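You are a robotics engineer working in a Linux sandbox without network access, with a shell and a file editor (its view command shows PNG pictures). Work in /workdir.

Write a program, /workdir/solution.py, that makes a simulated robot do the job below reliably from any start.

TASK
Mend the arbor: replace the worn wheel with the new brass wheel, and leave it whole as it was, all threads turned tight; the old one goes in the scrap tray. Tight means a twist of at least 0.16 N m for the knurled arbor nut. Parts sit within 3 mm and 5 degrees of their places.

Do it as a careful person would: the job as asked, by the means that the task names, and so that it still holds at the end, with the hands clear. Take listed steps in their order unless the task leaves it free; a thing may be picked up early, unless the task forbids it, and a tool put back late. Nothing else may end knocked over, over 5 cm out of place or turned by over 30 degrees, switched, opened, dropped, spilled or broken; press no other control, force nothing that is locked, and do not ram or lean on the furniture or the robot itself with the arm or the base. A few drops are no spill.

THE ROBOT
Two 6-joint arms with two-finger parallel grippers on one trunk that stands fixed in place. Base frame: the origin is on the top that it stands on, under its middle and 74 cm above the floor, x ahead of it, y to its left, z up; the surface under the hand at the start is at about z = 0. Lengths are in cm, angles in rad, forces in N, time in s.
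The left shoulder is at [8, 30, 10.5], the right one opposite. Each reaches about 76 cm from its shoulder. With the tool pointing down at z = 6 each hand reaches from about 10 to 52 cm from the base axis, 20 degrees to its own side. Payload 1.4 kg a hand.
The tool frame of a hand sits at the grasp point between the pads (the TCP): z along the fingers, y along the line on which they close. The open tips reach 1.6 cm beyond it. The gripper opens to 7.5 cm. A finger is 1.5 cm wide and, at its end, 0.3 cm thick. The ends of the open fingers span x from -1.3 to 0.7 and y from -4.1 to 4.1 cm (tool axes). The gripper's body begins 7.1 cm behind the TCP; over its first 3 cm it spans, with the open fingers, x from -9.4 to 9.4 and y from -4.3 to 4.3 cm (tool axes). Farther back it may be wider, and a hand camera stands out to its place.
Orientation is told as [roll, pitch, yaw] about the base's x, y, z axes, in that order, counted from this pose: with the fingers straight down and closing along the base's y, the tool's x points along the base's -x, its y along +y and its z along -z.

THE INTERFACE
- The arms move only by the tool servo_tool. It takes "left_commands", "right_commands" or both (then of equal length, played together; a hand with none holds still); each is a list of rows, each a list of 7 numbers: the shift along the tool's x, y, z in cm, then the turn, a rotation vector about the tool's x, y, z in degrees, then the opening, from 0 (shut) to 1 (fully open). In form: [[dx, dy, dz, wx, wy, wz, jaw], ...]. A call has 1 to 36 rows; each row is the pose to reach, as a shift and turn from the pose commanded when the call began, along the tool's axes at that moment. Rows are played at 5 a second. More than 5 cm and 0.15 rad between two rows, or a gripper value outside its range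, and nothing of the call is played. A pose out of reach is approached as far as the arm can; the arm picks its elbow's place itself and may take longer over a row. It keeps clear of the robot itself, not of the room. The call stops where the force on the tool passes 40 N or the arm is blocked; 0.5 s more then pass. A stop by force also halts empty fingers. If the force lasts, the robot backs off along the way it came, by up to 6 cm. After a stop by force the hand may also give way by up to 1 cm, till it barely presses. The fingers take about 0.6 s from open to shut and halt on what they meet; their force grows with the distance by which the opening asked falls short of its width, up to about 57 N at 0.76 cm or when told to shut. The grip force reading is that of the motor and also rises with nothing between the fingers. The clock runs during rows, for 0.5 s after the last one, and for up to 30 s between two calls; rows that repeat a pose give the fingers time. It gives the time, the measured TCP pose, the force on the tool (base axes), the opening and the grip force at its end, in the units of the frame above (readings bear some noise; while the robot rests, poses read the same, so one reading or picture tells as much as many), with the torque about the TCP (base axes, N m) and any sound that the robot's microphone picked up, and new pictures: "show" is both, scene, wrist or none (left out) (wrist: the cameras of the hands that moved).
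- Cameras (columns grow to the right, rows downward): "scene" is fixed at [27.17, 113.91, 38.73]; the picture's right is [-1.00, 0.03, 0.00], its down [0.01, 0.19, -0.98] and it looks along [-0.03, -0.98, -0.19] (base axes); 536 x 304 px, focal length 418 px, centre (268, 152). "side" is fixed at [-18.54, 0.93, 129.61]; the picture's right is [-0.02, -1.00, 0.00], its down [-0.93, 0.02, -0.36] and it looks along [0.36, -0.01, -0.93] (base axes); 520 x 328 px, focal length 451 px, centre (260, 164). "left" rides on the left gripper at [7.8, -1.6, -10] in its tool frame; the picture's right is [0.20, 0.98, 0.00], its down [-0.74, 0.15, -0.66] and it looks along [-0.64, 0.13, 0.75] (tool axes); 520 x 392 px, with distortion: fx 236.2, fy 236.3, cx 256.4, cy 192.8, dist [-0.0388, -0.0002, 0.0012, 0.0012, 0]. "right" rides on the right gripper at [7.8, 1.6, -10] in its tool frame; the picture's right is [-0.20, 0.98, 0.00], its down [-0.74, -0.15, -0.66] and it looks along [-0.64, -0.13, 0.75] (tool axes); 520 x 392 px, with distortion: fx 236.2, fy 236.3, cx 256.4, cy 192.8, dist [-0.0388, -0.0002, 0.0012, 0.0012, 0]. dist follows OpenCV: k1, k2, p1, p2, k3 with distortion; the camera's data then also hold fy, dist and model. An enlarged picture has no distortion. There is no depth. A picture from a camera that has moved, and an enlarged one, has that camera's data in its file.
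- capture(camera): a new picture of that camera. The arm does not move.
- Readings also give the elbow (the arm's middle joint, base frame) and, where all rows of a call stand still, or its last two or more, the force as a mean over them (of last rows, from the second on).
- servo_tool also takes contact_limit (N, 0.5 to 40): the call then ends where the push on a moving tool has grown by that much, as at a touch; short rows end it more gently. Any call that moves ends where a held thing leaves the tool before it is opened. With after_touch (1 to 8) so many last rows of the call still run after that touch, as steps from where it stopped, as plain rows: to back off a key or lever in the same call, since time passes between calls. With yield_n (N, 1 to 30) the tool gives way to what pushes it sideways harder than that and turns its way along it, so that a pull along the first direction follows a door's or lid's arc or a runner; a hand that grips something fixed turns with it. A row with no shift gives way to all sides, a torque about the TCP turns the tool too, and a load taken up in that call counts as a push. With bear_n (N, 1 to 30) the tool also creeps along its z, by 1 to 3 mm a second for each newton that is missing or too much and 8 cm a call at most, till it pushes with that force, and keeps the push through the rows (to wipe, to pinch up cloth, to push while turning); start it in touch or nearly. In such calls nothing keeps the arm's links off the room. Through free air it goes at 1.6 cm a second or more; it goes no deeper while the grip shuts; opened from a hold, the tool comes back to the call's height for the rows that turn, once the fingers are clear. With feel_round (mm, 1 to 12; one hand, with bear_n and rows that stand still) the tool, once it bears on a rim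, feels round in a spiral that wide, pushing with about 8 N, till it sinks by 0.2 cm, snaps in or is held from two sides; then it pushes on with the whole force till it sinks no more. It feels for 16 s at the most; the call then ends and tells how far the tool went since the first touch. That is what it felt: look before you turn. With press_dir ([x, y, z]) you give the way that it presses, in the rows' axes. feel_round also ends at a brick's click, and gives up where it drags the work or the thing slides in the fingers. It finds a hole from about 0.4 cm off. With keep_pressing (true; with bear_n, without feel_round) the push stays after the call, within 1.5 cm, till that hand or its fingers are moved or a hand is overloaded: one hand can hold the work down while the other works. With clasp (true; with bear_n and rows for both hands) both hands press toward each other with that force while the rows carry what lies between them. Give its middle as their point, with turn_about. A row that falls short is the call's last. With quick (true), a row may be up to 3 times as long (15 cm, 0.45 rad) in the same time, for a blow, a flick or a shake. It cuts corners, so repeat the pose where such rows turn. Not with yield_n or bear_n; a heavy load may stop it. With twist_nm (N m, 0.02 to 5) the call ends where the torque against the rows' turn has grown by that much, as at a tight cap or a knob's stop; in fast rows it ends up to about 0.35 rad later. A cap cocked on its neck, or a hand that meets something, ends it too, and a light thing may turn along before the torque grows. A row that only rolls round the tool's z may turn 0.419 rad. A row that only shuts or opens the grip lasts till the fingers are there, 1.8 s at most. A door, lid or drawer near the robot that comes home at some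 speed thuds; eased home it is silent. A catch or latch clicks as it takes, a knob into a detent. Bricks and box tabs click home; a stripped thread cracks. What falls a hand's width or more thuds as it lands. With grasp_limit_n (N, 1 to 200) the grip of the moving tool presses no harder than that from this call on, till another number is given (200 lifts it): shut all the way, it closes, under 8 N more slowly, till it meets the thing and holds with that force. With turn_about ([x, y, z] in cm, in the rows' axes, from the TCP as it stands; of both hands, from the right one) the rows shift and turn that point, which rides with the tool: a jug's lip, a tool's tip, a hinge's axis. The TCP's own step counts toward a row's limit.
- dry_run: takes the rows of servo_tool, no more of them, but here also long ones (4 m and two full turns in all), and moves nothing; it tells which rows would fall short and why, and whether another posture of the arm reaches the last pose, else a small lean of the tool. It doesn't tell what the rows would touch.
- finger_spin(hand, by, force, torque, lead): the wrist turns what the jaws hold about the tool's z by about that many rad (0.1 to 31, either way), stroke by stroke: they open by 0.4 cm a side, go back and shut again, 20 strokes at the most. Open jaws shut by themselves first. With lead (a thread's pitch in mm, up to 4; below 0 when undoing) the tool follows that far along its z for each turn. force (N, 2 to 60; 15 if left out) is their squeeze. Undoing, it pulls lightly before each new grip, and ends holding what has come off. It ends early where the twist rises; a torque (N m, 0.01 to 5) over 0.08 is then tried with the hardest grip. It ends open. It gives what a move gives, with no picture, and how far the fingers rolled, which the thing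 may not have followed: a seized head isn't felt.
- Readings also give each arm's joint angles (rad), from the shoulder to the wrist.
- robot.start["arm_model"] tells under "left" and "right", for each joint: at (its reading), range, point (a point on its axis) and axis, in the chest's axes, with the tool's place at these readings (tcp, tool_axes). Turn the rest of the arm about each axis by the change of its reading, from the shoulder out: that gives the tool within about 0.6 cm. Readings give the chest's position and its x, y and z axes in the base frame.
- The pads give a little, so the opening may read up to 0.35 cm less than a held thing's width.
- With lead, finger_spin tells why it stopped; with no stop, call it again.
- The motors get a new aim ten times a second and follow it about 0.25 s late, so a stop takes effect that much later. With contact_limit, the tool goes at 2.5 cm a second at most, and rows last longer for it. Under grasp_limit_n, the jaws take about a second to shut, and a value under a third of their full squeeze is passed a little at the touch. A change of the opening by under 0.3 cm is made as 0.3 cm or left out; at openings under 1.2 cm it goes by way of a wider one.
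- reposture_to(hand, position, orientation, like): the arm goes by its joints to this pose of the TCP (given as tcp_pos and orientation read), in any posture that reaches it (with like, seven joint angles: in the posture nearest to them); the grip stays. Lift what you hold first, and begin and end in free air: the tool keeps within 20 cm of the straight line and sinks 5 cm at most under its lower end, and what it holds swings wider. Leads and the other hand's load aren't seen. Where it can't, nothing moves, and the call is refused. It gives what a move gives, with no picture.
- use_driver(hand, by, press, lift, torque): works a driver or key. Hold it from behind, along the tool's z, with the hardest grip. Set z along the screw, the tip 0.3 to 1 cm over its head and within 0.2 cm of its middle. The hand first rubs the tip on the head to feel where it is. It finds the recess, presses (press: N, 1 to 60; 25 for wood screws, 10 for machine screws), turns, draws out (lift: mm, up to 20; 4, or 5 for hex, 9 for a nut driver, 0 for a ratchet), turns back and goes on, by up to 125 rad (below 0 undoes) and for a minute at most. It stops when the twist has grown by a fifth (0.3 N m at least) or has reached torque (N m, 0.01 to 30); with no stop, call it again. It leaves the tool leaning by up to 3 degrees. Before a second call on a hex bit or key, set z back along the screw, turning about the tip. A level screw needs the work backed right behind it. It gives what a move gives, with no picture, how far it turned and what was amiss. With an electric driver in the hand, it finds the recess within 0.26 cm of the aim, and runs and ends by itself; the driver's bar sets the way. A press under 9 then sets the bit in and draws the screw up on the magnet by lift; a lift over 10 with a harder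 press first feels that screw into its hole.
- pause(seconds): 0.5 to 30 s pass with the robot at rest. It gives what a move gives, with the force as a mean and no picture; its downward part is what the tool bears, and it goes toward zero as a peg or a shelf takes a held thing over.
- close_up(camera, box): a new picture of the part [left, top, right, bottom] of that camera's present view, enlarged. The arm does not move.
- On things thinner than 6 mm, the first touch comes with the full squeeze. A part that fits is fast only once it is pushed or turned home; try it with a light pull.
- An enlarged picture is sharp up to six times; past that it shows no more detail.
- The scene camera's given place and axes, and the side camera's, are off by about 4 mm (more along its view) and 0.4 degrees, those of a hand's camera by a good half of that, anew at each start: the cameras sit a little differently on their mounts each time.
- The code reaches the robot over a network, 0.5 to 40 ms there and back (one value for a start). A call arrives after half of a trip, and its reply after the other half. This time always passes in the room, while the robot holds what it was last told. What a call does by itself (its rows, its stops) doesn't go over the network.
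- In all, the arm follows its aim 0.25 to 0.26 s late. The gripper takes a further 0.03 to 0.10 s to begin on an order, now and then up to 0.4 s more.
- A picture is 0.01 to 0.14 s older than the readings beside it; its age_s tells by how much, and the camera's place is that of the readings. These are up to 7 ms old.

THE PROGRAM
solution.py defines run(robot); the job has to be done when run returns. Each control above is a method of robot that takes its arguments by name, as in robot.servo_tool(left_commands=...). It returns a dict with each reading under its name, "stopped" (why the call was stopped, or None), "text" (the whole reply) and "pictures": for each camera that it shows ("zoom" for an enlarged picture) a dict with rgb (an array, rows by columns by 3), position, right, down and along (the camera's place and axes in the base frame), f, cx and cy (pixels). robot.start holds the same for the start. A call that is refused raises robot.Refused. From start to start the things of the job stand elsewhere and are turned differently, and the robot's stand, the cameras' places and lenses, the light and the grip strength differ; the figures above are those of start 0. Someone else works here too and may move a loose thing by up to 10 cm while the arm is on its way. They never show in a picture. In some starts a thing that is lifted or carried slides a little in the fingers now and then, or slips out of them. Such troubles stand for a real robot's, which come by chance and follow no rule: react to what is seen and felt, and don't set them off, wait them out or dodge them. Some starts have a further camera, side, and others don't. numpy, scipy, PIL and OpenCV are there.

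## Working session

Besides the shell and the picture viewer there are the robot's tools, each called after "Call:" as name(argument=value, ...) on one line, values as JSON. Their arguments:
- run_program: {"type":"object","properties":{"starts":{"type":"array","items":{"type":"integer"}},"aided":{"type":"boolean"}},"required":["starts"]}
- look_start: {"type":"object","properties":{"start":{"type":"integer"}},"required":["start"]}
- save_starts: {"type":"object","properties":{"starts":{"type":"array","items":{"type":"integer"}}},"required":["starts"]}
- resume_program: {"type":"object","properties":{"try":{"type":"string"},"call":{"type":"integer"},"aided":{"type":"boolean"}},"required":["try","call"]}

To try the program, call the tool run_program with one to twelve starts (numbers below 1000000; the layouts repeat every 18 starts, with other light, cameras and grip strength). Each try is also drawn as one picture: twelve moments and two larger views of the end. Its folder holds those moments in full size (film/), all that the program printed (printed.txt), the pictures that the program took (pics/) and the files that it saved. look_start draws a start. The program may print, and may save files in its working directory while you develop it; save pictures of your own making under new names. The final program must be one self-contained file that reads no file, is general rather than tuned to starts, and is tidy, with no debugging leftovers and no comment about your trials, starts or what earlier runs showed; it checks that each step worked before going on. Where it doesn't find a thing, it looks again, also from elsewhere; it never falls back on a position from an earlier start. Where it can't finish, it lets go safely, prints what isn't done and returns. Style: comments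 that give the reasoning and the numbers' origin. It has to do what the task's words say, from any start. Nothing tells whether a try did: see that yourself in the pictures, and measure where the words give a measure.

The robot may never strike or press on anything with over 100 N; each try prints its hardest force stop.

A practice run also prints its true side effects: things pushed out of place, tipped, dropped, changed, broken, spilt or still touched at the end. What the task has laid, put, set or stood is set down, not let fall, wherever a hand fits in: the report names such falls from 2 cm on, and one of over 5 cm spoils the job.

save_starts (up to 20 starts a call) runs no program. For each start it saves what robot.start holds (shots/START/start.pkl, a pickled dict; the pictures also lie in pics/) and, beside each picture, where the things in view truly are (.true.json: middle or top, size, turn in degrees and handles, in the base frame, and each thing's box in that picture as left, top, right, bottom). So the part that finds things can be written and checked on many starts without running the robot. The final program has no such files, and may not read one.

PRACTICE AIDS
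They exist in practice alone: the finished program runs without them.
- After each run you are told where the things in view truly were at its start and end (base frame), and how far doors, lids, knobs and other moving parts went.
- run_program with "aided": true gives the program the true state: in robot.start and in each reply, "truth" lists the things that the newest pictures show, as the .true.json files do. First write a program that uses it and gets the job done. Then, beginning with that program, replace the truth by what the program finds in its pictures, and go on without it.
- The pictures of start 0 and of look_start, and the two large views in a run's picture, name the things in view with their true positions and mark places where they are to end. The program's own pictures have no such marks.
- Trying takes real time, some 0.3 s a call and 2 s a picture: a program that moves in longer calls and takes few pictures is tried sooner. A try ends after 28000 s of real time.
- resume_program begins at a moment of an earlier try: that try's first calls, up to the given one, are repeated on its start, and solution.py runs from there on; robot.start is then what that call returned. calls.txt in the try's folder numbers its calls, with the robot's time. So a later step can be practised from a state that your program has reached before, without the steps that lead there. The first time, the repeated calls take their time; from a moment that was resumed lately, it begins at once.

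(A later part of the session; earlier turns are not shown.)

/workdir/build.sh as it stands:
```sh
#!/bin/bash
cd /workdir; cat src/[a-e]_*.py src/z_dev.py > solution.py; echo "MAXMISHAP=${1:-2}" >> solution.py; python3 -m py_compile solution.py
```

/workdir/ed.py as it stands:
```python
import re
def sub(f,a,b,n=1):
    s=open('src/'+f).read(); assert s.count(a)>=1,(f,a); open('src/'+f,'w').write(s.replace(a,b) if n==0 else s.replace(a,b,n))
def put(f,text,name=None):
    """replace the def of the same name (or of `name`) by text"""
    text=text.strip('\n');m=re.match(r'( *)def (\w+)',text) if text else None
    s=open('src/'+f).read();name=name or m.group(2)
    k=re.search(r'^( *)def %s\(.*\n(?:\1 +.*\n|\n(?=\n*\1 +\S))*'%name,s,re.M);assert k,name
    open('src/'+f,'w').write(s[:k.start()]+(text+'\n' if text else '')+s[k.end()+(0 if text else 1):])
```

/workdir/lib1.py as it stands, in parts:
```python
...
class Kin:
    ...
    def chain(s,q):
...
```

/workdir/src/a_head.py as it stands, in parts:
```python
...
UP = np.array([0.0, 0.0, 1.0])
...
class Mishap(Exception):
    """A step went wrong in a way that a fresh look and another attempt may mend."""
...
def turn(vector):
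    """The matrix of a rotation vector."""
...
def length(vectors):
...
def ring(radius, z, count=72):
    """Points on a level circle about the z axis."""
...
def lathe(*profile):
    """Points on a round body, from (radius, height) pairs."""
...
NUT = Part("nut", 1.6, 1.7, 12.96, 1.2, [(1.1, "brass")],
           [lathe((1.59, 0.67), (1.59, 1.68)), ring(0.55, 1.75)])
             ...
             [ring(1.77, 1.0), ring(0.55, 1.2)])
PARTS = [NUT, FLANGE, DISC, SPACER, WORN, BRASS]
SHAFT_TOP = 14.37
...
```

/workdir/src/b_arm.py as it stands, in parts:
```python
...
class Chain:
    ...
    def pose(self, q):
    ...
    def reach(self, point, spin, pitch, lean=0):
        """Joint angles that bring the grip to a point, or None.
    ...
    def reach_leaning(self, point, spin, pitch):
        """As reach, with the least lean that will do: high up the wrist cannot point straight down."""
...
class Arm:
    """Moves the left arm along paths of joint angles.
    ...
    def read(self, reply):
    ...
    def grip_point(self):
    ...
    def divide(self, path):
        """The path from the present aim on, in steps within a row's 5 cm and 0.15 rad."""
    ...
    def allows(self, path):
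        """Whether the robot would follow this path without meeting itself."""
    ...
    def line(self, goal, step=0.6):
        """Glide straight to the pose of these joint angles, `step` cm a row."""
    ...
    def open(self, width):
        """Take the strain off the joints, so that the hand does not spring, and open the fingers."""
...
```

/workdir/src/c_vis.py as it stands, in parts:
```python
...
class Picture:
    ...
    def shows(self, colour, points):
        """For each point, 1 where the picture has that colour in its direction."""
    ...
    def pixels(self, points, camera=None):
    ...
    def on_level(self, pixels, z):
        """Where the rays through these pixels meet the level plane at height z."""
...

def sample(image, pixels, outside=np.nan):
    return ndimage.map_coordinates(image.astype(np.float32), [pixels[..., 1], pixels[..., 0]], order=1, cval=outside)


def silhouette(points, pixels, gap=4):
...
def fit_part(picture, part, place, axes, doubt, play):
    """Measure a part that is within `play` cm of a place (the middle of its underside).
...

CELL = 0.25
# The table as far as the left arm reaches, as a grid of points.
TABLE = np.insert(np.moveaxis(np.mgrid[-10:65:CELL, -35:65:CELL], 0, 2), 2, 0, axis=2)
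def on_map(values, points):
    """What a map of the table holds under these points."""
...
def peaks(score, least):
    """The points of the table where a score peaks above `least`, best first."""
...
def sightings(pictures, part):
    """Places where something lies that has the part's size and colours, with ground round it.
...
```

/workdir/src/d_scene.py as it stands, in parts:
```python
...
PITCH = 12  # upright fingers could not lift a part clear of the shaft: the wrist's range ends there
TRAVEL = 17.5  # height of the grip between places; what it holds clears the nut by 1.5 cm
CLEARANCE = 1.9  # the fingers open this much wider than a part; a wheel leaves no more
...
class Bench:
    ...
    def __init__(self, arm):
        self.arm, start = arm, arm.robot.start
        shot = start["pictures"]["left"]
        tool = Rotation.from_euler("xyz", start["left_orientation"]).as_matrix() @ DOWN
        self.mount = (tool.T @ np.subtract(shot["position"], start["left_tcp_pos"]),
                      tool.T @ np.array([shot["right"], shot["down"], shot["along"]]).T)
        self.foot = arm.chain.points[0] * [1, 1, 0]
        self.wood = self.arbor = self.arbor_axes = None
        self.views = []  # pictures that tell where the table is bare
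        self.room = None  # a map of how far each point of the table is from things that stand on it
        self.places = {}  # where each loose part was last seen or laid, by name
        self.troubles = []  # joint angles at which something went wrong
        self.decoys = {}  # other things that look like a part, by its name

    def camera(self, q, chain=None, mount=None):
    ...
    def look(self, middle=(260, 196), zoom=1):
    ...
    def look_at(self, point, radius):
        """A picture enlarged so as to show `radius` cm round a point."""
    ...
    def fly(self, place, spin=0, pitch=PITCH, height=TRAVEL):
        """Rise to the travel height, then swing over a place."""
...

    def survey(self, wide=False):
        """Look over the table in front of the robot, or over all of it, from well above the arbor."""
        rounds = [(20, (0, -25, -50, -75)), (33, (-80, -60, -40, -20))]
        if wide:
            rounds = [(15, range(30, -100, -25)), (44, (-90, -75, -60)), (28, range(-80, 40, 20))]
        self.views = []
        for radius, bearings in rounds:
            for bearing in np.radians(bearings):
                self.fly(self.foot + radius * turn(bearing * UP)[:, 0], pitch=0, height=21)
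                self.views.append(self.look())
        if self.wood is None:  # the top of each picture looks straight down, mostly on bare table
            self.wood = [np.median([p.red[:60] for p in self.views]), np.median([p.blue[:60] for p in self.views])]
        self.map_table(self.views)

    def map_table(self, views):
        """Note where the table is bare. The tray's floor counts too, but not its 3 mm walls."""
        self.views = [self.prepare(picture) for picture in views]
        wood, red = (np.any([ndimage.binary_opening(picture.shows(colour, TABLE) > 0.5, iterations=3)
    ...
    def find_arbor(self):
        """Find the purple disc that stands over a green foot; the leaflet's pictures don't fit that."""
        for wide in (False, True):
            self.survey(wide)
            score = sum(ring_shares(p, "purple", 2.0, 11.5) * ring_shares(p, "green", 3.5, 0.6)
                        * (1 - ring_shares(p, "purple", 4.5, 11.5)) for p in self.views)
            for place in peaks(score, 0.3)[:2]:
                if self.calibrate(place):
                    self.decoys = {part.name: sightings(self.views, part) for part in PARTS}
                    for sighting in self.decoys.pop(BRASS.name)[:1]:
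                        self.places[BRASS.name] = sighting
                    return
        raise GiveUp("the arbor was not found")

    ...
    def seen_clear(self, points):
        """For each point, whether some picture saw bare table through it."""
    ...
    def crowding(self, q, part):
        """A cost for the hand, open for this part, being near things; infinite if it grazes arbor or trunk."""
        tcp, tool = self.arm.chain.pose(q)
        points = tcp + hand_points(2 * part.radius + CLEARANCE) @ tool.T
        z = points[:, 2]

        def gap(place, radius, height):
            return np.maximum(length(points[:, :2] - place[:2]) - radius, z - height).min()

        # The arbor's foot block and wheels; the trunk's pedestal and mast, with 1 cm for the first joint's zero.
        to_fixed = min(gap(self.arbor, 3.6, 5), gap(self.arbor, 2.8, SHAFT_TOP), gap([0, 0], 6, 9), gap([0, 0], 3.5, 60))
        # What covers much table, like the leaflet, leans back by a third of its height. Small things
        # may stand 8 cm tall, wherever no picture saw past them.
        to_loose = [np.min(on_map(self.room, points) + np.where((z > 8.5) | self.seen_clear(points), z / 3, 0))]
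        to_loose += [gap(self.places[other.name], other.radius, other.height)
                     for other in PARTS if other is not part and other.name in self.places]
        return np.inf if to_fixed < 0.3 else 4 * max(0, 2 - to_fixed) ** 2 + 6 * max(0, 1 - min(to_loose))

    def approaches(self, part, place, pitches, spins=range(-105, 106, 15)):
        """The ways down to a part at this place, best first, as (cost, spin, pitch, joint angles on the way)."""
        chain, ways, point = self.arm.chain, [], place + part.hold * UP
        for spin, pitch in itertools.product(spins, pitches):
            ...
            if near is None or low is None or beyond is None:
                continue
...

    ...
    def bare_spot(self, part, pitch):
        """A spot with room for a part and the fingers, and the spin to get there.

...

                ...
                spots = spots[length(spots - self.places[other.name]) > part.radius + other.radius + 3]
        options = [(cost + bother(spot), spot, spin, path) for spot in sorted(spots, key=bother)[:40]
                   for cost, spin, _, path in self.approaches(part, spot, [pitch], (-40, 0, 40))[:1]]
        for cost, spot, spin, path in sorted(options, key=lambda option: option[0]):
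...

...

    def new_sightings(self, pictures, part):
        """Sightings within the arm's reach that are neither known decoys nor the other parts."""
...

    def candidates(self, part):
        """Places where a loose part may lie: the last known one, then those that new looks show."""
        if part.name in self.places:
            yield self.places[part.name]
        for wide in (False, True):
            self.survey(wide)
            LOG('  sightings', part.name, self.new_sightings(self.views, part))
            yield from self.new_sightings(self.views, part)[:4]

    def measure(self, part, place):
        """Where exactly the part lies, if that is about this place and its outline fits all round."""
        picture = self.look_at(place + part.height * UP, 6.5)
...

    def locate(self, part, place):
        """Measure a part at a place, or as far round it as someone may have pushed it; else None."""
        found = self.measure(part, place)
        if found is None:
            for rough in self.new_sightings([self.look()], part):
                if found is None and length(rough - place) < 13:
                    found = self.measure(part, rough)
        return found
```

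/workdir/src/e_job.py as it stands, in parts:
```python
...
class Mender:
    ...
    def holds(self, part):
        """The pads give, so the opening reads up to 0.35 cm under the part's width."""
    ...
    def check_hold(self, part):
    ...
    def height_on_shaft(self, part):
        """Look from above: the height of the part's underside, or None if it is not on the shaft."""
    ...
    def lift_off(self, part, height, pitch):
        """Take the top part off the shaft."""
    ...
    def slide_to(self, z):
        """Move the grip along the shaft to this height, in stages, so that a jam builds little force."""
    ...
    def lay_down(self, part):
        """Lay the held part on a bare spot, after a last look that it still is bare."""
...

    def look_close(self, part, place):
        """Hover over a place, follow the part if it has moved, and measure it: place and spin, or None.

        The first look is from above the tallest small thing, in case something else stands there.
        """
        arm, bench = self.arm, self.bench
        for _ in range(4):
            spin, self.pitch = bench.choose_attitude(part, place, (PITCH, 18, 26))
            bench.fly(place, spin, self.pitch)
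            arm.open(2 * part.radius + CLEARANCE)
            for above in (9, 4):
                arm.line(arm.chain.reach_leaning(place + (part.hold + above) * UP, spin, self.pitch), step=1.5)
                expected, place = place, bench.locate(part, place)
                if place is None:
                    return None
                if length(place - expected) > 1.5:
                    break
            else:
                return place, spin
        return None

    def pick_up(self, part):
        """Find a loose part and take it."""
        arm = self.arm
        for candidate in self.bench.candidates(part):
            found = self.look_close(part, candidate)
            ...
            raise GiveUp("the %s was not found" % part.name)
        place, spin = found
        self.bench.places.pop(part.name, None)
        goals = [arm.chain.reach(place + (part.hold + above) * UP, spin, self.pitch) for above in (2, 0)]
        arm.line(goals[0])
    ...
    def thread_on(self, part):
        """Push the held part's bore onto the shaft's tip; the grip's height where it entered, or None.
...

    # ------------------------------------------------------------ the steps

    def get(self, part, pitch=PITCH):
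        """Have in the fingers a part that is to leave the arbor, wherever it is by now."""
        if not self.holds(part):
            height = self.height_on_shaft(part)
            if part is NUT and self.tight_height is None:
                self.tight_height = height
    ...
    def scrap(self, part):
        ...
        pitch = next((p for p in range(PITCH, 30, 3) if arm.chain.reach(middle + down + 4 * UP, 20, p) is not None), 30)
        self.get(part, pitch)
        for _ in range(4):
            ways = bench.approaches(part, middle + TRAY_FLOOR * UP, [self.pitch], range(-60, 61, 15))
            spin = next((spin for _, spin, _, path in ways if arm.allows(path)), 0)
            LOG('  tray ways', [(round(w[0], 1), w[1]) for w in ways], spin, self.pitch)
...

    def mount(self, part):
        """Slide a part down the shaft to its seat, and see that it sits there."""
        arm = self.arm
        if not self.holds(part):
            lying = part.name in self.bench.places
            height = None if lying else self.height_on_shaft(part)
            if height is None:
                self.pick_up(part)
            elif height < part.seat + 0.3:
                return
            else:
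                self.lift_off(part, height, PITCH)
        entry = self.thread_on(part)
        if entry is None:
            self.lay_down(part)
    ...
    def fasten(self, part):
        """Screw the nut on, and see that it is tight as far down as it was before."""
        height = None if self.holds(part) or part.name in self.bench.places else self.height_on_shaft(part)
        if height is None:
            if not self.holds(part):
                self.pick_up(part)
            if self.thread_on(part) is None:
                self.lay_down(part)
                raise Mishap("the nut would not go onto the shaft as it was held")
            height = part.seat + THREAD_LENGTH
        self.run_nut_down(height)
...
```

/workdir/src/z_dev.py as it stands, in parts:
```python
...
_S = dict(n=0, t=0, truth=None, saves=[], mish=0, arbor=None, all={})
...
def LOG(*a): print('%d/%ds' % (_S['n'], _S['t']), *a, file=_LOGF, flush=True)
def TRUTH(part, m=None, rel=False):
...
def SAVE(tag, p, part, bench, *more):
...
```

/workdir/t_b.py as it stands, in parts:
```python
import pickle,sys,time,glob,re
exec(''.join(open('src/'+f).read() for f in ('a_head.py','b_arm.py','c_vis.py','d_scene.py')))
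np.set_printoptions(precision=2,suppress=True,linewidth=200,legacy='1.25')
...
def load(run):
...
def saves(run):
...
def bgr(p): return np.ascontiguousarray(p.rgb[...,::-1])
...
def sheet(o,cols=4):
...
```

View /workdir/view/m.png

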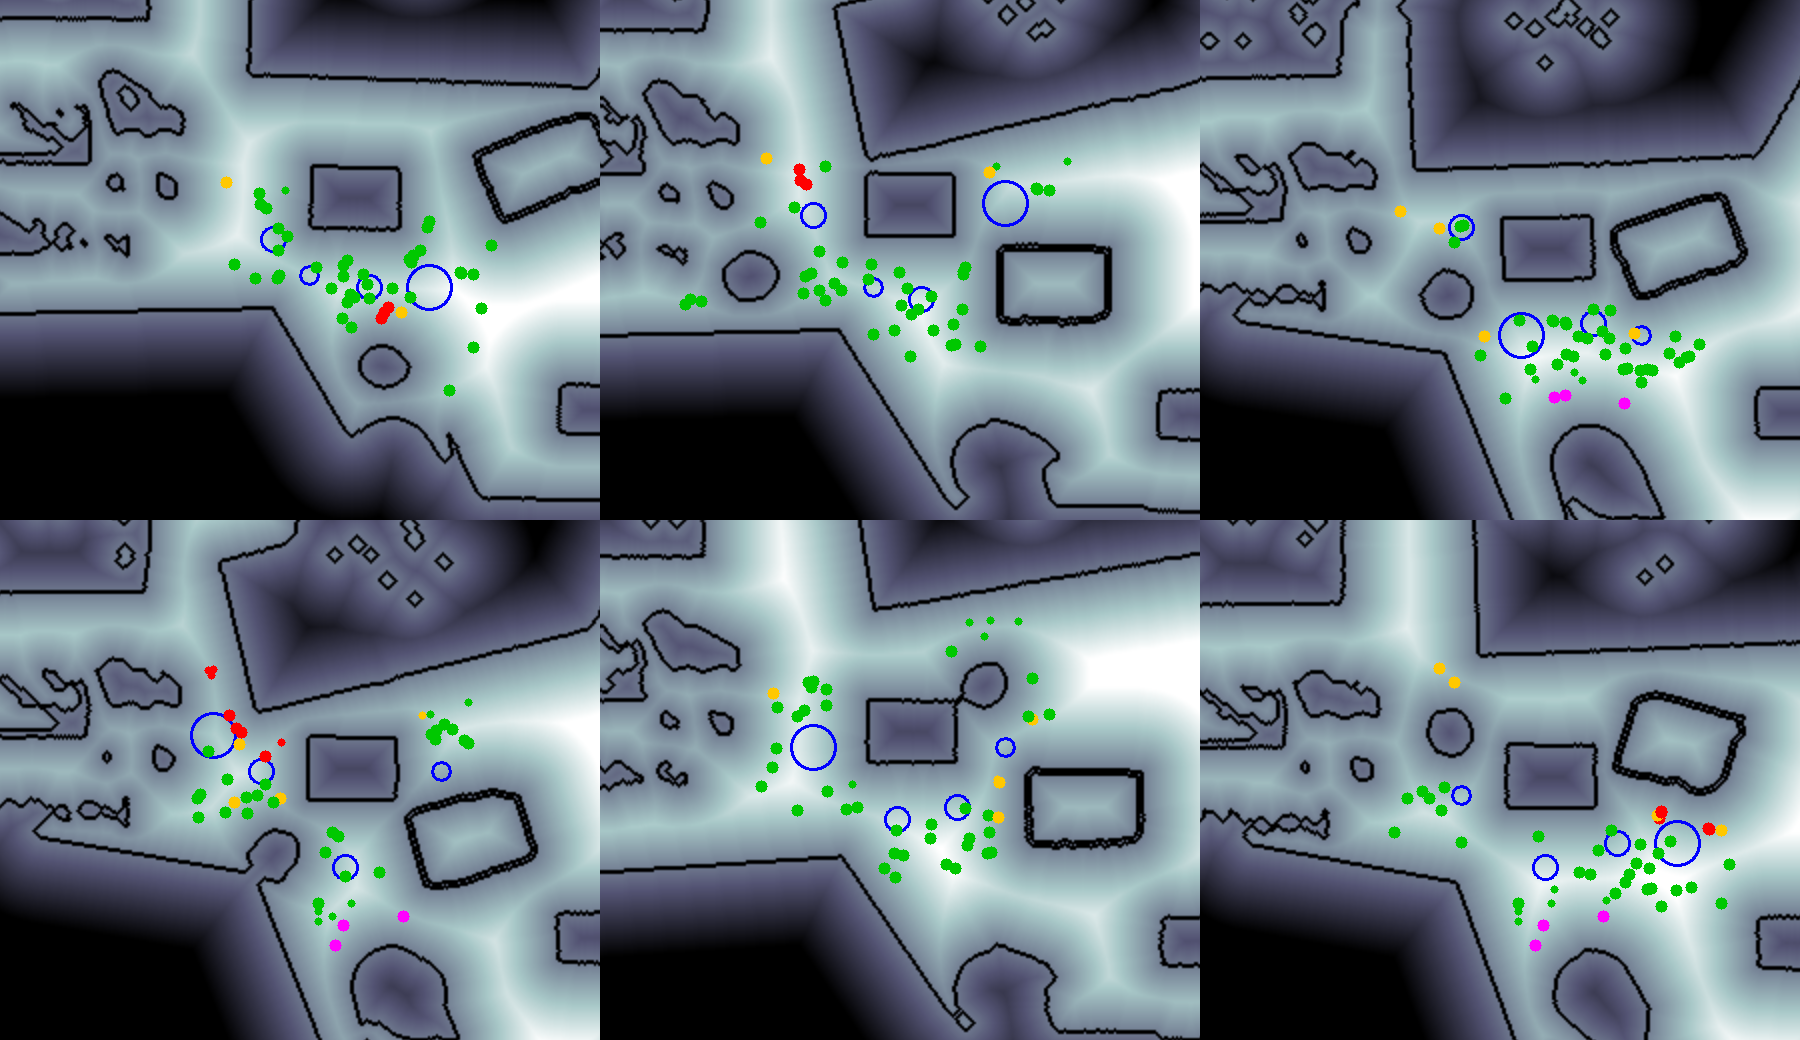

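```bash
cd /workdir && python3 - <<'EOF'
from t_b import *
b=load('021_start9');ch=b.arm.chain
for r in (8,10,12,14,16,20,26,32,38,44,50,54,58):
    p=b.foot+r*turn(-.8*UP)[:,0];s='%2d'%r
    for pitch in (-38,-30,-15,0,12,26,34):
        s+=' %3d:'%pitch+''.join('x' if all(ch.reach(p+z*UP,sp,pitch) is not None for z in(0,5.5)) and ch.reach_leaning(p+17.5*UP,sp,pitch) is not None else '.' for sp in range(-105,106,15))
    q=ch.reach_leaning(p+21*UP,0,0)
    print(s,None if q is None else (round(np.degrees(np.arcsin(-ch.pose(q)[1][2,0]))),round(length((b.camera(q)[0]-b.foot)[:2]))))
o=[]
for r in sorted(glob.glob('runs/020_*')):
    for s in saves(r[5:]):
        m=re.search(r'T\[(.*?)\] y\S+ t(\d+)',s['truth'])
        if m and int(m.group(2))>5:
            p=s['p'];c=p.pixels(np.array(m.group(1).split(),float)+s['arbor']+.7*UP)
            if (c>0).all() and (c<[520,392]).all():
                M=np.array([[3,0,100-3*c[0]],[0,3,100-3*c[1]]]);im=cv2.warpAffine(bgr(p),M,(200,200),flags=cv2.INTER_CUBIC);cv2.putText(im,s['part'][:4]+m.group(2),(3,14),0,.5,(0,255,255));o.append(im)
sheet(o,6)
EOF
```

```text
 8 -38:............... -30:............... -15:.......x.......   0:....xxxxxx.....  12:..xxxxxxxxxxx..  26:.....xxxxxx....  34:......x.xx..... (48, 6)
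10 -38:............... -30:......xx....... -15:......xxx......   0:....xxxxxx.....  12:xxxxxxxxxxxxxxx  26:.....xxxxxx....  34:......xxxx..... (36, 4)
12 -38:......xxx...... -30:.....xxxx...... -15:....xxxxxx.....   0:.xxxxxxxxxxxx..  12:xxxxxxxxxxxxxxx  26:.....xxxxxx....  34:.....xxxxx..... (28, 2)
14 -38:.....xxxxx..... -30:....xxxxxxx.... -15:..xxxxxxxxxxx..   0:xxxxxxxxxxxxxxx  12:xxxxxxxxxxxxxxx  26:....xxxxxxxx...  34:.....xxxxxx.... (24, 3)
16 -38:....xxxxxxx.... -30:..xxxxxxxxxx... -15:xxxxxxxxxxxxxxx   0:xxxxxxxxxxxxxxx  12:xxxxxxxxxxxxxxx  26:..xxxxxxxxxxxx.  34:....xxxxxxxx... (20, 5)
20 -38:xxxxx.....xxxxx -30:xxxxxxxxxxxxxxx -15:xxxxxxxxxxxxxxx   0:xxxxxxxxxxxxxxx  12:xxxxxxxxxxxxxxx  26:.xxxxxxxxxxxxx.  34:..xxxxxxxxxxx.. (16, 9)
26 -38:xxxx.......xxxx -30:xxxxx.....xxxxx -15:xxxxxxxxxxxxxxx   0:xxxxxxxxxxxxxxx  12:xxxxxxxxxxxxxxx  26:.xxxxxxxxxxxxxx  34:.xxxxxxxxxxxxx. (12, 16)
32 -38:xxx.........xxx -30:xxxx.......xxxx -15:xxxxxxxxxxxxxxx   0:xxxxxxxxxxxxxxx  12:xxxxxxxxxxxxxxx  26:xxxxxxxxxxxxxxx  34:.xxxxxxxxxxxxx. (16, 21)
38 -38:xx...........xx -30:xxx.........xxx -15:xxxx.......xxxx   0:xxxxxxxxxxxxxxx  12:xxxxxxxxxxxxxxx  26:xxxxxxxxxxxxxxx  34:.xxxxxxxxxxxxx. (20, 27)
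44 -38:xx...........xx -30:xx...........xx -15:xx...........xx   0:xxxxxx...xxxxxx  12:xxxxxxxxxxxxxxx  26:.xxxxxxxxxxxxx.  34:.xxxxxxxxxxxxx. (24, 32)
50 -38:x.............x -30:x.............x -15:x.............x   0:...............  12:.....xxxxx.....  26:..xxxxxxxxxxx..  34:..xxxxxxxxxxx.. (32, 37)
54 -38:............... -30:............... -15:...............   0:...............  12:...............  26:....xxxxxxx....  34:...xxxxxxxxx... (40, 41)
58 -38:............... -30:............... -15:...............   0:...............  12:...............  26:...............  34:.....xxxxx..... (48, 44)
```

View /workdir/view/m.png

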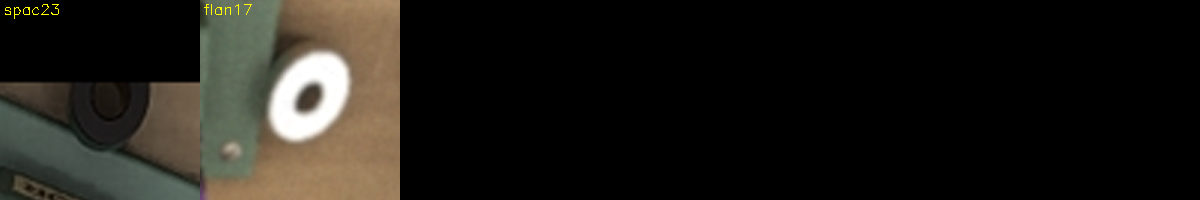

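```bash
cd /workdir && python3 - <<'EOF'
from ed import *
put('c_vis.py','''
def sample(image, pixels, outside=np.nan):
    return ndimage.map_coordinates(image, [pixels[..., 1], pixels[..., 0]], np.float32, order=1, cval=outside)
''')
sub('a_head.py','PARTS = [','UPTURNED_NUT = NUT._replace(bodies=[lathe((1.59, 0.02), (1.59, 1.03)), ring(0.55, 1.7)])\nPARTS = [')
sub('c_vis.py','''CELL = 0.25
''','''def fit_lying(picture, part, middle, poses):
    """How a part lies whose middle is seen near this point: the point to pinch and its axis, or None.

    Each of the poses, as (direction, tilt) in degrees, is tried as a first guess.
    """
    def rest(axis):
        """How far the lowest point lies under the middle."""
        return part.radius * length(axis[:2]) + part.height / 2 * abs(axis[2])

    fits = []
    for (direction, tilt), (shape, sign) in itertools.product(poses, [(part, 1), (UPTURNED_NUT, -1)][:1 + (part is NUT)]):
        axes = turn(np.radians(direction) * UP) @ turn([0, np.radians(tilt), 0])
        guess = picture.on_level(picture.pixels(middle), rest(axes[:, 2])) - part.height / 2 * axes[:, 2]
        if axes[:, 2] @ (picture.eye - guess) < 0:  # only the face toward the camera shows its bore
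            continue
        place, axis, shares = fit_part(picture, shape, guess, axes, [1, 1, 1, 0.2, 0.2], 0.7)
        lowest = place[2] + part.height / 2 * axis[2] - rest(axis)
        # The right part has edges along over 3/4 of its rim, other things along half of it at most.
        if shares[0] > 0.65 and -1 < lowest < 2:
            merit = shares[0] + 0.3 * shares[1] - 0.3 * abs(lowest) + 0.1 * abs(axis[2])
            pinch = place + (part.height / 2 + sign * (part.hold - part.height / 2)) * axis
            fits.append((merit, pinch, sign * axis))
        LOG('    fit', direction, tilt, sign, place, axis, shares, round(lowest, 2)) if shares[0] > 0.65 or not tilt else 0
    return max(fits, key=lambda fit: fit[0])[1:] if fits else None


CELL = 0.25
''')
put('d_scene.py','''
    def survey(self, wide=False):
        """Look over the table in front of the robot, or over all of it, from well above the arbor."""
        # Each stop is a distance and bearing from the arm's foot, and a spin: to see by the foot, look sideways.
        stops = [(20, 0, 0), (20, -15, -90), (20, -25, 0), (20, -50, 0), (20, -75, 90), (20, -75, 0),
                 (34, -80, 0), (34, -60, 0), (31, -40, 0), (29, -20, 0)]
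        if wide:
            stops = [(20, 0, 90), (20, 30, 0), (30, 20, 0), (30, 0, 0), (30, 0, -70), (26, -30, 0), (26, -50, 0),
                     (26, -70, 0), (42, -60, 0), (44, -80, 0), (38, -70, 80), (24, -60, -70), (20, -100, 0)]
        views = []
        for radius, bearing, spin in stops:
            self.fly(self.foot + radius * turn(np.radians(bearing) * UP)[:, 0], spin, height=21)
            views.append(self.look())
        if self.wood is None:  # the top of each picture looks straight down, mostly on bare table
            self.wood = [np.median([p.red[:60] for p in views]), np.median([p.blue[:60] for p in views])]
        self.map_table(self.views + views if wide else views)
''')
sub('d_scene.py','''        # What covers much table, like the leaflet, leans back by a third of its height. Small things
        # may stand 8 cm tall, wherever no picture saw past them.
        to_loose = [np.min(on_map(self.room, points) + np.where((z > 8.5) | self.seen_clear(points), z / 3, 0))]
''','''        # Where no picture saw past them, small things may stand 8 cm tall. Above that there are only
        # the leaflets, which lean away from the robot by a third of their height.
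        room = on_map(self.room, points)
        to_leaflet = np.maximum(room, on_map(self.room, points - np.outer(z, [1 / 3, 0, 0])))
        to_loose = [np.select([self.seen_clear(points), z > 8.5], [room + z / 3, to_leaflet], room).min()]
''')
sub('d_scene.py','6 * max(0, 1 - min(to_loose))','6 * max(0, 1.3 - min(to_loose))')
put('d_scene.py','''
    def choose_attitude(self, part, place, axis):
        """The best spin and pitch at which to take a part, and the pitch at which it will then lie level.

        A tilted part is pinched across its level diameter, so that a change of pitch can right it.
        """
        options = []
        for spin in range(-105, 106, 15):
            ahead, aside, up = axis @ turn((self.arm.chain.bearing(place) + np.radians(spin)) * UP)
            tilt = np.degrees(np.arctan2(ahead, up))
            if part is not NUT:  # the others may lie either side up
                tilt = (tilt + 110) % 180 - 110
            if abs(aside) < 0.3:
                for cost, _, pitch, path in self.approaches(part, place, (-30, 0, PITCH, 18, 26, 34), [spin]):
                    left_over = max(0, abs(pitch + tilt) - MOST_PITCH)
                    options.append((cost + 30 * abs(aside) + left_over, spin, pitch, pitch + tilt, path))
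        for cost, spin, pitch, level, path in sorted(options, key=lambda option: option[0]):
            if self.arm.allows(path):
                LOG('  attitude', place, spin, pitch, round(level), round(cost, 1))
                return spin, pitch, level
        raise Mishap("the hand finds no way to the " + part.name)
''')
sub('d_scene.py','spins=range(-105, 106, 15)):','spins):')
sub('d_scene.py','[pitch], (-40, 0, 40))','[pitch], range(-90, 91, 30))')
sub('d_scene.py','key=bother)[:40]','key=bother)[:60:2]')
sub('d_scene.py','TRAVEL = ','MOST_PITCH = 35  # beyond it, either way, the camera or the fingers\' carriages would meet the table\nTRAVEL = ')
put('d_scene.py','''
    def measure(self, part, place, askew=False):
        """Enlarge a place: how the part lies there, as in fit_lying. If `askew`, steep tilts are tried too."""
        picture = self.look_at(place + part.height * UP, 6.5)
        SAVE('table', picture, part, self, place)
        LOG('  measure', part.name, place, TRUTH(part))
        for rough in sightings([picture], part):
            if length((rough - place)[:2]) < 2.5:
                found = fit_lying(picture, part, rough + part.height / 2 * UP, [(0, 0)])
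                if found is not None:
                    return found
        near = TABLE[length((TABLE - place)[..., :2]) < part.radius + 2] + (place[2] + part.hold) * UP
        coloured = near[np.max([picture.shows(colour, near) for _, colour in part.pattern], 0) > 0.5]
        if len(coloured) * CELL ** 2 < part.radius * part.height:  # half of what it shows edge on
            return None
        poses = itertools.product(range(0, 360, 30), (25, 50, 90)) if askew else []
        return fit_lying(picture, part, coloured.mean(0), [(0, 0), *poses])
''')
put('d_scene.py','''
    def locate(self, part, place):
        """Measure a part at a place, or as far round it as someone may have pushed it; else None."""
        found = self.measure(part, place, askew=True)
        if found is None:
            for rough in self.unknown(sightings([self.look()], part), part):
                if found is None and length(rough - place) < 13:
                    found = self.measure(part, rough)
        return found
''')
put('d_scene.py','''
    def unknown(self, places, part):
        """Those places within the arm's reach where neither a decoy nor another part is known to be."""
        known = self.decoys.get(part.name, []) + [place for name, place in self.places.items() if name != part.name]
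        return [place for place in places
                if 9 < length(place - self.foot) < 58 and all(length(place - other) > 1.5 for other in known)]

    def newcomers(self):
        """Places where the latest survey shows something, and the first one, from the same stops, only ground."""
        before, now = (np.array([picture.shows("ground", TABLE + UP) for picture in views[:10]])
                       for views in (self.first_views, self.views))
        covered = ((before > 0.5) & (now < 0.5)).sum(0) / (1 + before.sum(0))
        return peaks(ndimage.gaussian_filter(covered, 0.6 / CELL), 0.3)
''','new_sightings')
put('d_scene.py','''
    def candidates(self, part):
        """Places where a loose part may lie: the last known one, then those that new looks show."""
        if part.name in self.places:
            yield self.places[part.name]
        for wide in (False, True):
            self.survey(wide)
            LOG('  sightings', part.name, self.unknown(sightings(self.views, part), part), 'new', self.unknown(self.newcomers(), part))
            yield from self.unknown(sightings(self.views, part), part)[:3]
            yield from self.unknown(self.newcomers(), part)[:3]
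''')
sub('d_scene.py','''                    self.decoys = {part''','''                    self.first_views = self.views
                    self.decoys = {part''')
sub('d_scene.py','self.views = []  # pictures','self.views = self.first_views = []  # pictures')

put('e_job.py','''
    def look_close(self, part, place):
        """Hover over a place and follow the part till the hand is ready above it.

        Returns its place and the hand's spin and pitch, or None if it is not there. The first look is
        from above the tallest small thing, in case something else stands there.
        """
        arm, bench, axis = self.arm, self.bench, UP
        for _ in range(5):
            spin, pitch, self.pitch = bench.choose_attitude(part, place, axis)
            bench.fly(place, spin, pitch)
            arm.open(2 * part.radius + CLEARANCE)
            planned_place, planned_axis = place, axis
            for above in (9, 4):
                arm.line(arm.chain.reach_leaning(place + (part.hold + above) * UP, spin, pitch), step=1.5)
                found = bench.locate(part, place)
                if found is None:
                    return None
                place, axis = found
                if length(place - planned_place) > 1.5 or length(axis - planned_axis) > 0.3:
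                    break
            else:
                return place, spin, pitch
        return None
''')
sub('e_job.py','place, spin = found','place, spin, pitch = found')
sub('e_job.py','(part.hold + above) * UP, spin, self.pitch) for above in (2, 0)]','(part.hold + above) * UP, spin, pitch) for above in (2, 0)]')
EOF
sed -n '/def carry/,/def look_close/p;/def pick_up/,/onto the shaft/p' src/e_job.py
```

```text
    def carry(self, part, place, spin):
        """Bring the held part over a place, high enough to see the place past it."""
        self.bench.fly(place, spin, self.pitch)
        self.check_hold(part)
        self.arm.line(self.arm.chain.reach_leaning(place + 11 * UP, spin, self.pitch), step=1.5)
        self.check_hold(part)

    def lay_down(self, part):
        """Lay the held part on a bare spot, after a last look that it still is bare."""
        bench = self.bench
        spot, spin = bench.bare_spot(part, self.pitch)
        self.carry(part, spot, spin)
        room = spot + lathe(*[(radius, 0) for radius in np.linspace(0.5, part.radius + 1, 4)])
        bare = bench.look().shows("wood", room).mean()
        LOG('  bare', bare)
        if bare < 0.85:
            bench.survey()
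            raise Mishap("the spot for the %s is no longer bare" % part.name)
        self.set_down(part, spot, spin, 1.6)
        bench.places[part.name] = spot

    def set_down(self, part, place, spin, release):
        """Lower the held part till it bears with a few newtons, open by `release` cm and rise."""
        arm = self.arm
        for above, step in ((4, 1.5), (1, 1), (-0.3, 0.25)):
            arm.line(arm.chain.reach_leaning(place + (part.hold + above) * UP, spin, self.pitch), step)
        LOG('  set', part.name, arm.grip_point() - place - part.hold * UP, arm.force, TRUTH(part, self))
        self.check_hold(part)
        arm.open(arm.width + release)
        arm.line(arm.chain.reach_leaning(arm.grip_point() + 4 * UP, spin, self.pitch))

    def look_close(self, part, place):
    def pick_up(self, part):
        """Find a loose part and take it."""
        arm = self.arm
        for candidate in self.bench.candidates(part):
            found = self.look_close(part, candidate)
            if found is not None:
                break
        else:
            raise GiveUp("the %s was not found" % part.name)
        place, spin, pitch = found
        self.bench.places.pop(part.name, None)
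        goals = [arm.chain.reach(place + (part.hold + above) * UP, spin, pitch) for above in (2, 0)]
        arm.line(goals[0])
        arm.line(goals[1], step=0.35)
        if arm.grip_point()[2] > place[2] + part.hold + 0.75:
            raise Mishap("the hand met something above the " + part.name)
        arm.settle(goals[1])
        self.grip(part)
        LOG('  gripped', arm.grip_point() - place - part.hold * UP, arm.force, arm.width)
        arm.line(goals[0])
        self.check_hold(part)

    # ------------------------------------------------------------ onto the shaft
```

```bash
cd /workdir && python3 - <<'EOF'
from ed import *
put('c_vis.py','''
def fit_lying(picture, part, middle, poses):
    """How a part lies whose middle is seen near this point: its place and its axis, or None.

    Each of the poses, as (direction, tilt) in degrees, is tried as a first guess. The place of a
    tilted part is that of a level one which would be pinched at the same point.
    """
    def rest(axis):
        """How far the lowest point lies under the middle."""
        return part.radius * length(axis[:2]) + part.height / 2 * abs(axis[2])

    fits, sides = [], [(part, 1), (UPTURNED_NUT, -1)] if part is NUT else [(part, 1)]
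    for (direction, tilt), (shape, side) in itertools.product(poses, sides):
        axes = turn(np.radians(direction) * UP) @ turn([0, np.radians(tilt), 0])
        guess = picture.on_level(picture.pixels(middle), rest(axes[:, 2])) - part.height / 2 * axes[:, 2]
        if axes[:, 2] @ (picture.eye - guess) < 0:  # only the face toward the camera shows its bore
            continue
        place, axis, shares = fit_part(picture, shape, guess, axes, [1, 1, 1, 0.2, 0.2], 0.7)
        centre = place + part.height / 2 * axis
        axis = UP if length(axis[:2]) < 0.14 else axis  # a level part measures up to 0.1 off
        lowest = centre[2] - rest(axis)
        LOG('    fit', direction, tilt, side, place, axis, shares, round(lowest, 2)) if not tilt else 0
        # The right part has edges along over 3/4 of its rim, other things along half of it at most.
        if shares[0] > 0.65 and -1 < lowest < 2:
            fits.append((shares[0] + 0.3 * shares[1] - 0.3 * abs(lowest) + 0.1 * axis[2], centre, side * axis))
    if not fits:
        return None
    _, centre, axis = max(fits, key=lambda fit: fit[0])
    LOG('    best', *[(round(f[0], 2), f[1], f[2]) for f in sorted(fits, key=lambda f: -f[0])[:3]]) if len(fits) > 1 else 0
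    if centre[2] < rest(axis) + 0.35:  # size tells distance no better than that, so it lies on the table
        centre = picture.on_level(picture.pixels(centre), rest(axis))
    pinch = centre + (part.hold - part.height / 2) * axis
    return np.r_[pinch[:2], max(pinch[2], 0.8) - part.hold], axis
''')
sub('d_scene.py','''        raise Mishap("the hand finds no way to the " + part.name)''','''        return None''')
sub('d_scene.py','''        A tilted part is pinched across its level diameter, so that a change of pitch can right it.
''','''        A tilted part is pinched across its level diameter, so that a change of pitch can right it.
        None if the hand finds no way there.
''')
sub('d_scene.py','18, 26, 34)','18, 26, 34, 42)')
sub('e_job.py','''            spin, pitch, self.pitch = bench.choose_attitude(part, place, axis)
''','''            attitude = bench.choose_attitude(part, place, axis)
            if attitude is None:
                return None
            spin, pitch, self.pitch = attitude
''')
put('e_job.py','''
    def hand_pitch(self):
        """The pitch at which what is in the hand lies as level as it can."""
        return np.clip(self.pitch, -MOST_PITCH, MOST_PITCH)

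    def carry(self, part, place, spin):
        """Bring the held part over a place, high enough to see the place past it."""
        self.bench.fly(place, spin, self.hand_pitch())
        self.check_hold(part)
        self.arm.line(self.arm.chain.reach_leaning(place + 11 * UP, spin, self.hand_pitch()), step=1.5)
        self.check_hold(part)
''','carry')
sub('e_job.py','bench.bare_spot(part, self.pitch)','bench.bare_spot(part, self.hand_pitch())')
put('e_job.py','''
    def set_down(self, part, place, spin, release):
        """Lower the held part till it bears with a few newtons, open by `release` cm and rise."""
        arm, pitch = self.arm, self.hand_pitch()
        tilt = np.radians(self.pitch - pitch)
        hang = part.radius * abs(np.sin(tilt)) + part.hold * abs(np.cos(tilt))
        for above, step in ((4, 1.5), (1, 1), (-0.3, 0.25)):
            arm.line(arm.chain.reach_leaning(place + (hang + above) * UP, spin, pitch), step)
        LOG('  set', part.name, arm.grip_point() - place - hang * UP, arm.force, TRUTH(part, self))
        self.check_hold(part)
        arm.open(arm.width + release)
        arm.line(arm.chain.reach_leaning(arm.grip_point() + 4 * UP, spin, pitch))
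''')
sub('e_job.py','''    # ------------------------------------------------------------ onto the shaft''','''    def take_level(self, part):
        """Have a loose part in the fingers at a pitch that suits the shaft, laying it down to grip anew."""
        for _ in range(5):
            if not self.holds(part):
                self.pick_up(part)
            if PITCH <= self.pitch <= 18:
                return
            self.lay_down(part)
        raise Mishap("the %s could not be taken level" % part.name)

    # ------------------------------------------------------------ onto the shaft''')
sub('e_job.py','"the %s was not found" % part.name','"the %s was not found where the hand can take it" % part.name')
sub('e_job.py','''        self.get(part, pitch)
''','''        self.get(part, pitch)
        if not PITCH <= self.pitch <= MOST_PITCH:
            self.take_level(part)
''')
put('e_job.py','''
    def mount(self, part):
        """Slide a part down the shaft to its seat, and see that it sits there."""
        height = None if self.is_loose(part) else self.height_on_shaft(part)
        if height is not None:
            if height < part.seat + 0.3:
                return
            self.lift_off(part, height, PITCH)
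        self.slide_to(self.bring_to_shaft(part) - SHAFT_TOP + part.seat - 0.2)
        self.arm.open(2 * part.radius + CLEARANCE)
        height = self.height_on_shaft(part)
        if height is None or height > part.seat + 0.3:
            raise Mishap("the %s is not on its seat" % part.name)
''')
sub('e_job.py','''        height = None if self.holds(part) or part.name in self.bench.places else self.height_on_shaft(part)
        if height is None:
            if not self.holds(part):
                self.pick_up(part)
            if self.thread_on(part) is None:
                self.lay_down(part)
                raise Mishap("the nut would not go onto the shaft as it was held")
''','''        height = None if self.is_loose(part) else self.height_on_shaft(part)
        if height is None:
            self.bring_to_shaft(part)
''')
sub('e_job.py','''    # ------------------------------------------------------------ the steps
''','''    def bring_to_shaft(self, part):
        """Fetch a loose part and start it on the shaft; the grip's height where it entered."""
        self.take_level(part)
        entry = self.thread_on(part)
        if entry is None:
            self.lay_down(part)
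            raise Mishap("the %s would not go onto the shaft as it was held" % part.name)
        return entry

    # ------------------------------------------------------------ the steps

    def is_loose(self, part):
        """Whether the part is known to be in the fingers or on the table."""
        return self.holds(part) or part.name in self.bench.places
''')
sub('e_job.py','''            height = self.height_on_shaft(part)
            if part is NUT and''','''            height = None if self.is_loose(part) else self.height_on_shaft(part)
            if part is NUT and''')
EOF
cat > src/x3.py <<'EOF'
# simulated slips in transit
_play3 = Arm.play
def _play4(s, path, **kw):
    st = [f.name for f in traceback.extract_stack()]
    if 'rs' not in _S: _S['rs'] = np.random.RandomState(int(abs(s.q[1]) * 1e6) % 99991 + SEED); _S['drops'] = 0
    if st[-2] == 'fly' and s.opening == 0 and s.width > 2 and _S['drops'] < NDROP and _S['rs'].rand() < PDROP:
        steps = s.divide(path); k = max(1, int(_S['rs'].uniform(.35, 1) * (len(steps) - 2))); _S['drops'] += 1
        rows = s.rows(steps[:k] + [steps[k - 1]] * 8)
        for r in rows[k:k + 4]: r[6] = min(1, (s.width + 1.2) / 7.5)
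        s.read(s.robot.servo_tool(left_commands=rows)); s.aim = s.q
        raise Mishap('SIMDROP')
    return _play3(s, path, **kw)
Arm.play = _play4
EOF
cat > t_ly.py <<'EOF'
from t_b import *
import t_b,collections
R=collections.defaultdict(list);L=[]
t_b.LOG=lambda *a:L.append(a)
for r in sorted(sum([glob.glob('runs/%s_*'%x) for x in sys.argv[1:]],[])):
  for s in saves(r[5:]):
    if s['tag']=='table':
        f=sightings([s['p']],s['P'])
        if f:
            L.clear();x=fit_lying(s['p'],s['P'],f[0]+s['P'].height/2*UP,[(0,0)])
            if x is None or x[1][2]<1 or x[0][2]>.01: print(r,s['n'],s['part'],x,[l[5:] for l in L if 'fit' in l[0]])
            elif s['P'] is NUT: R['nut'].append([v for l in L[:2] for v in (*l[6],l[7])])
            else: R[s['part']].append([*L[0][6],L[0][7]])
for k,v in R.items(): v=np.array(v);print('%-15s'%k,len(v),v.min(0),np.median(v,0),v.max(0))
v=np.array(R['nut']);print(np.sort(v[:,0]+.3*v[:,1]-.3*abs(v[:,2])-v[:,3]-.3*v[:,4]+.3*abs(v[:,5])))
EOF
python3 t_ly.py 017 019 021 | cut -c1-230
```

```text
runs/019_start17 394 nut None [(array([0., 0., 1.]), array([0.49, 0.32]), 0.24), (array([0., 0., 1.]), array([0.43, 0.45]), -0.08)]
runs/019_start17 411 nut None [(array([0., 0., 1.]), array([0.48, 0.33]), 0.29), (array([0., 0., 1.]), array([0.56, 0.52]), -0.56)]
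runs/019_start17 428 nut None [(array([0., 0., 1.]), array([0.52, 0.52]), 0.39), (array([0., 0., 1.]), array([0.31, 0.52]), -0.07)]
runs/019_start17 445 nut None [(array([0., 0., 1.]), array([0.45, 0.5 ]), 0.01), (array([0., 0., 1.]), array([0.39, 0.48]), -0.45)]
runs/019_start17 463 nut None [(array([0., 0., 1.]), array([0.42, 0.52]), -0.22), (array([0., 0., 1.]), array([0.64, 0.41]), -0.5)]
brass wheel     31 [ 0.69  0.04 -0.52] [ 0.91  0.39 -0.1 ] [0.96 1.   0.2 ]
spacer          33 [ 0.92  0.33 -0.02] [0.95 0.52 0.11] [1.   0.74 0.29]
stripping disc  26 [ 0.84  0.57 -0.34] [ 0.92  0.85 -0.01] [0.96 1.   0.1 ]
flange          24 [ 0.84  0.5  -0.96] [ 0.94  0.63 -0.16] [0.99 1.   0.08]
nut             24 [ 0.87  0.43 -0.21  0.2   0.81 -0.42] [ 0.99  0.96 -0.06  0.39  0.96 -0.03] [1.   1.   0.04 0.59 1.   0.42]
[0.23 0.28 0.41 0.42 0.47 0.48 0.49 0.52 0.54 0.59 0.59 0.59 0.6  0.6  0.62 0.62 0.63 0.66 0.69 0.69 0.72 0.73 0.74 0.9 ]
```

```bash
cd /workdir && python3 - <<'EOF'
from ed import *
sub('c_vis.py','''        # The right part has edges along over 3/4 of its rim, other things along half of it at most.
        if shares[0] > 0.65 and -1 < lowest < 2:''','''        # The right part has edges along 0.9 of its rim, other things along half of it. The wheels'
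        # colours leave less doubt.
        if shares[0] > (0.58 if part.radius > 2 else 0.7) and -1.5 < lowest < 2:''')
EOF
./build.sh 8; cat src/x3.py >> solution.py; echo "SEED=0;NDROP=3;PDROP=0.3" >> solution.py
cat > lg.sh <<'EOF'
#!/bin/bash
# lg.sh run_start  : log round mishaps
python3 - "$@" <<'PY'
import sys,re
for r in sys.argv[1:]:
    print('---',r)
    blocks=open('runs/%s/log.txt'%r).read().split('s == ')
    for b in blocks[1:]:
        if 'MISHAP' in b or b.count('attitude')>1 or 'sightings' in b:
            L=b.split('\n');print('==',L[0][:28])
            for l in L[1:]:
                if re.search('MISHAP|attitude|sightings|spot|gripped|measure|  set |best|push',l):
                    l=re.sub(r'array|[(),]|stopped in row.*tool; the commanded pose is now the measured one','',l);l=re.sub(r'(\d\.\d)\d',r'\1',l);l=re.sub(r'\[ +','[',l);l=re.sub(r' +\]',']',l);l=re.sub(r'/\d+s','',l);print(re.sub(' +',' ',l)[:150])
PY
EOF
chmod +x lg.sh
```

```text
(no output)
```

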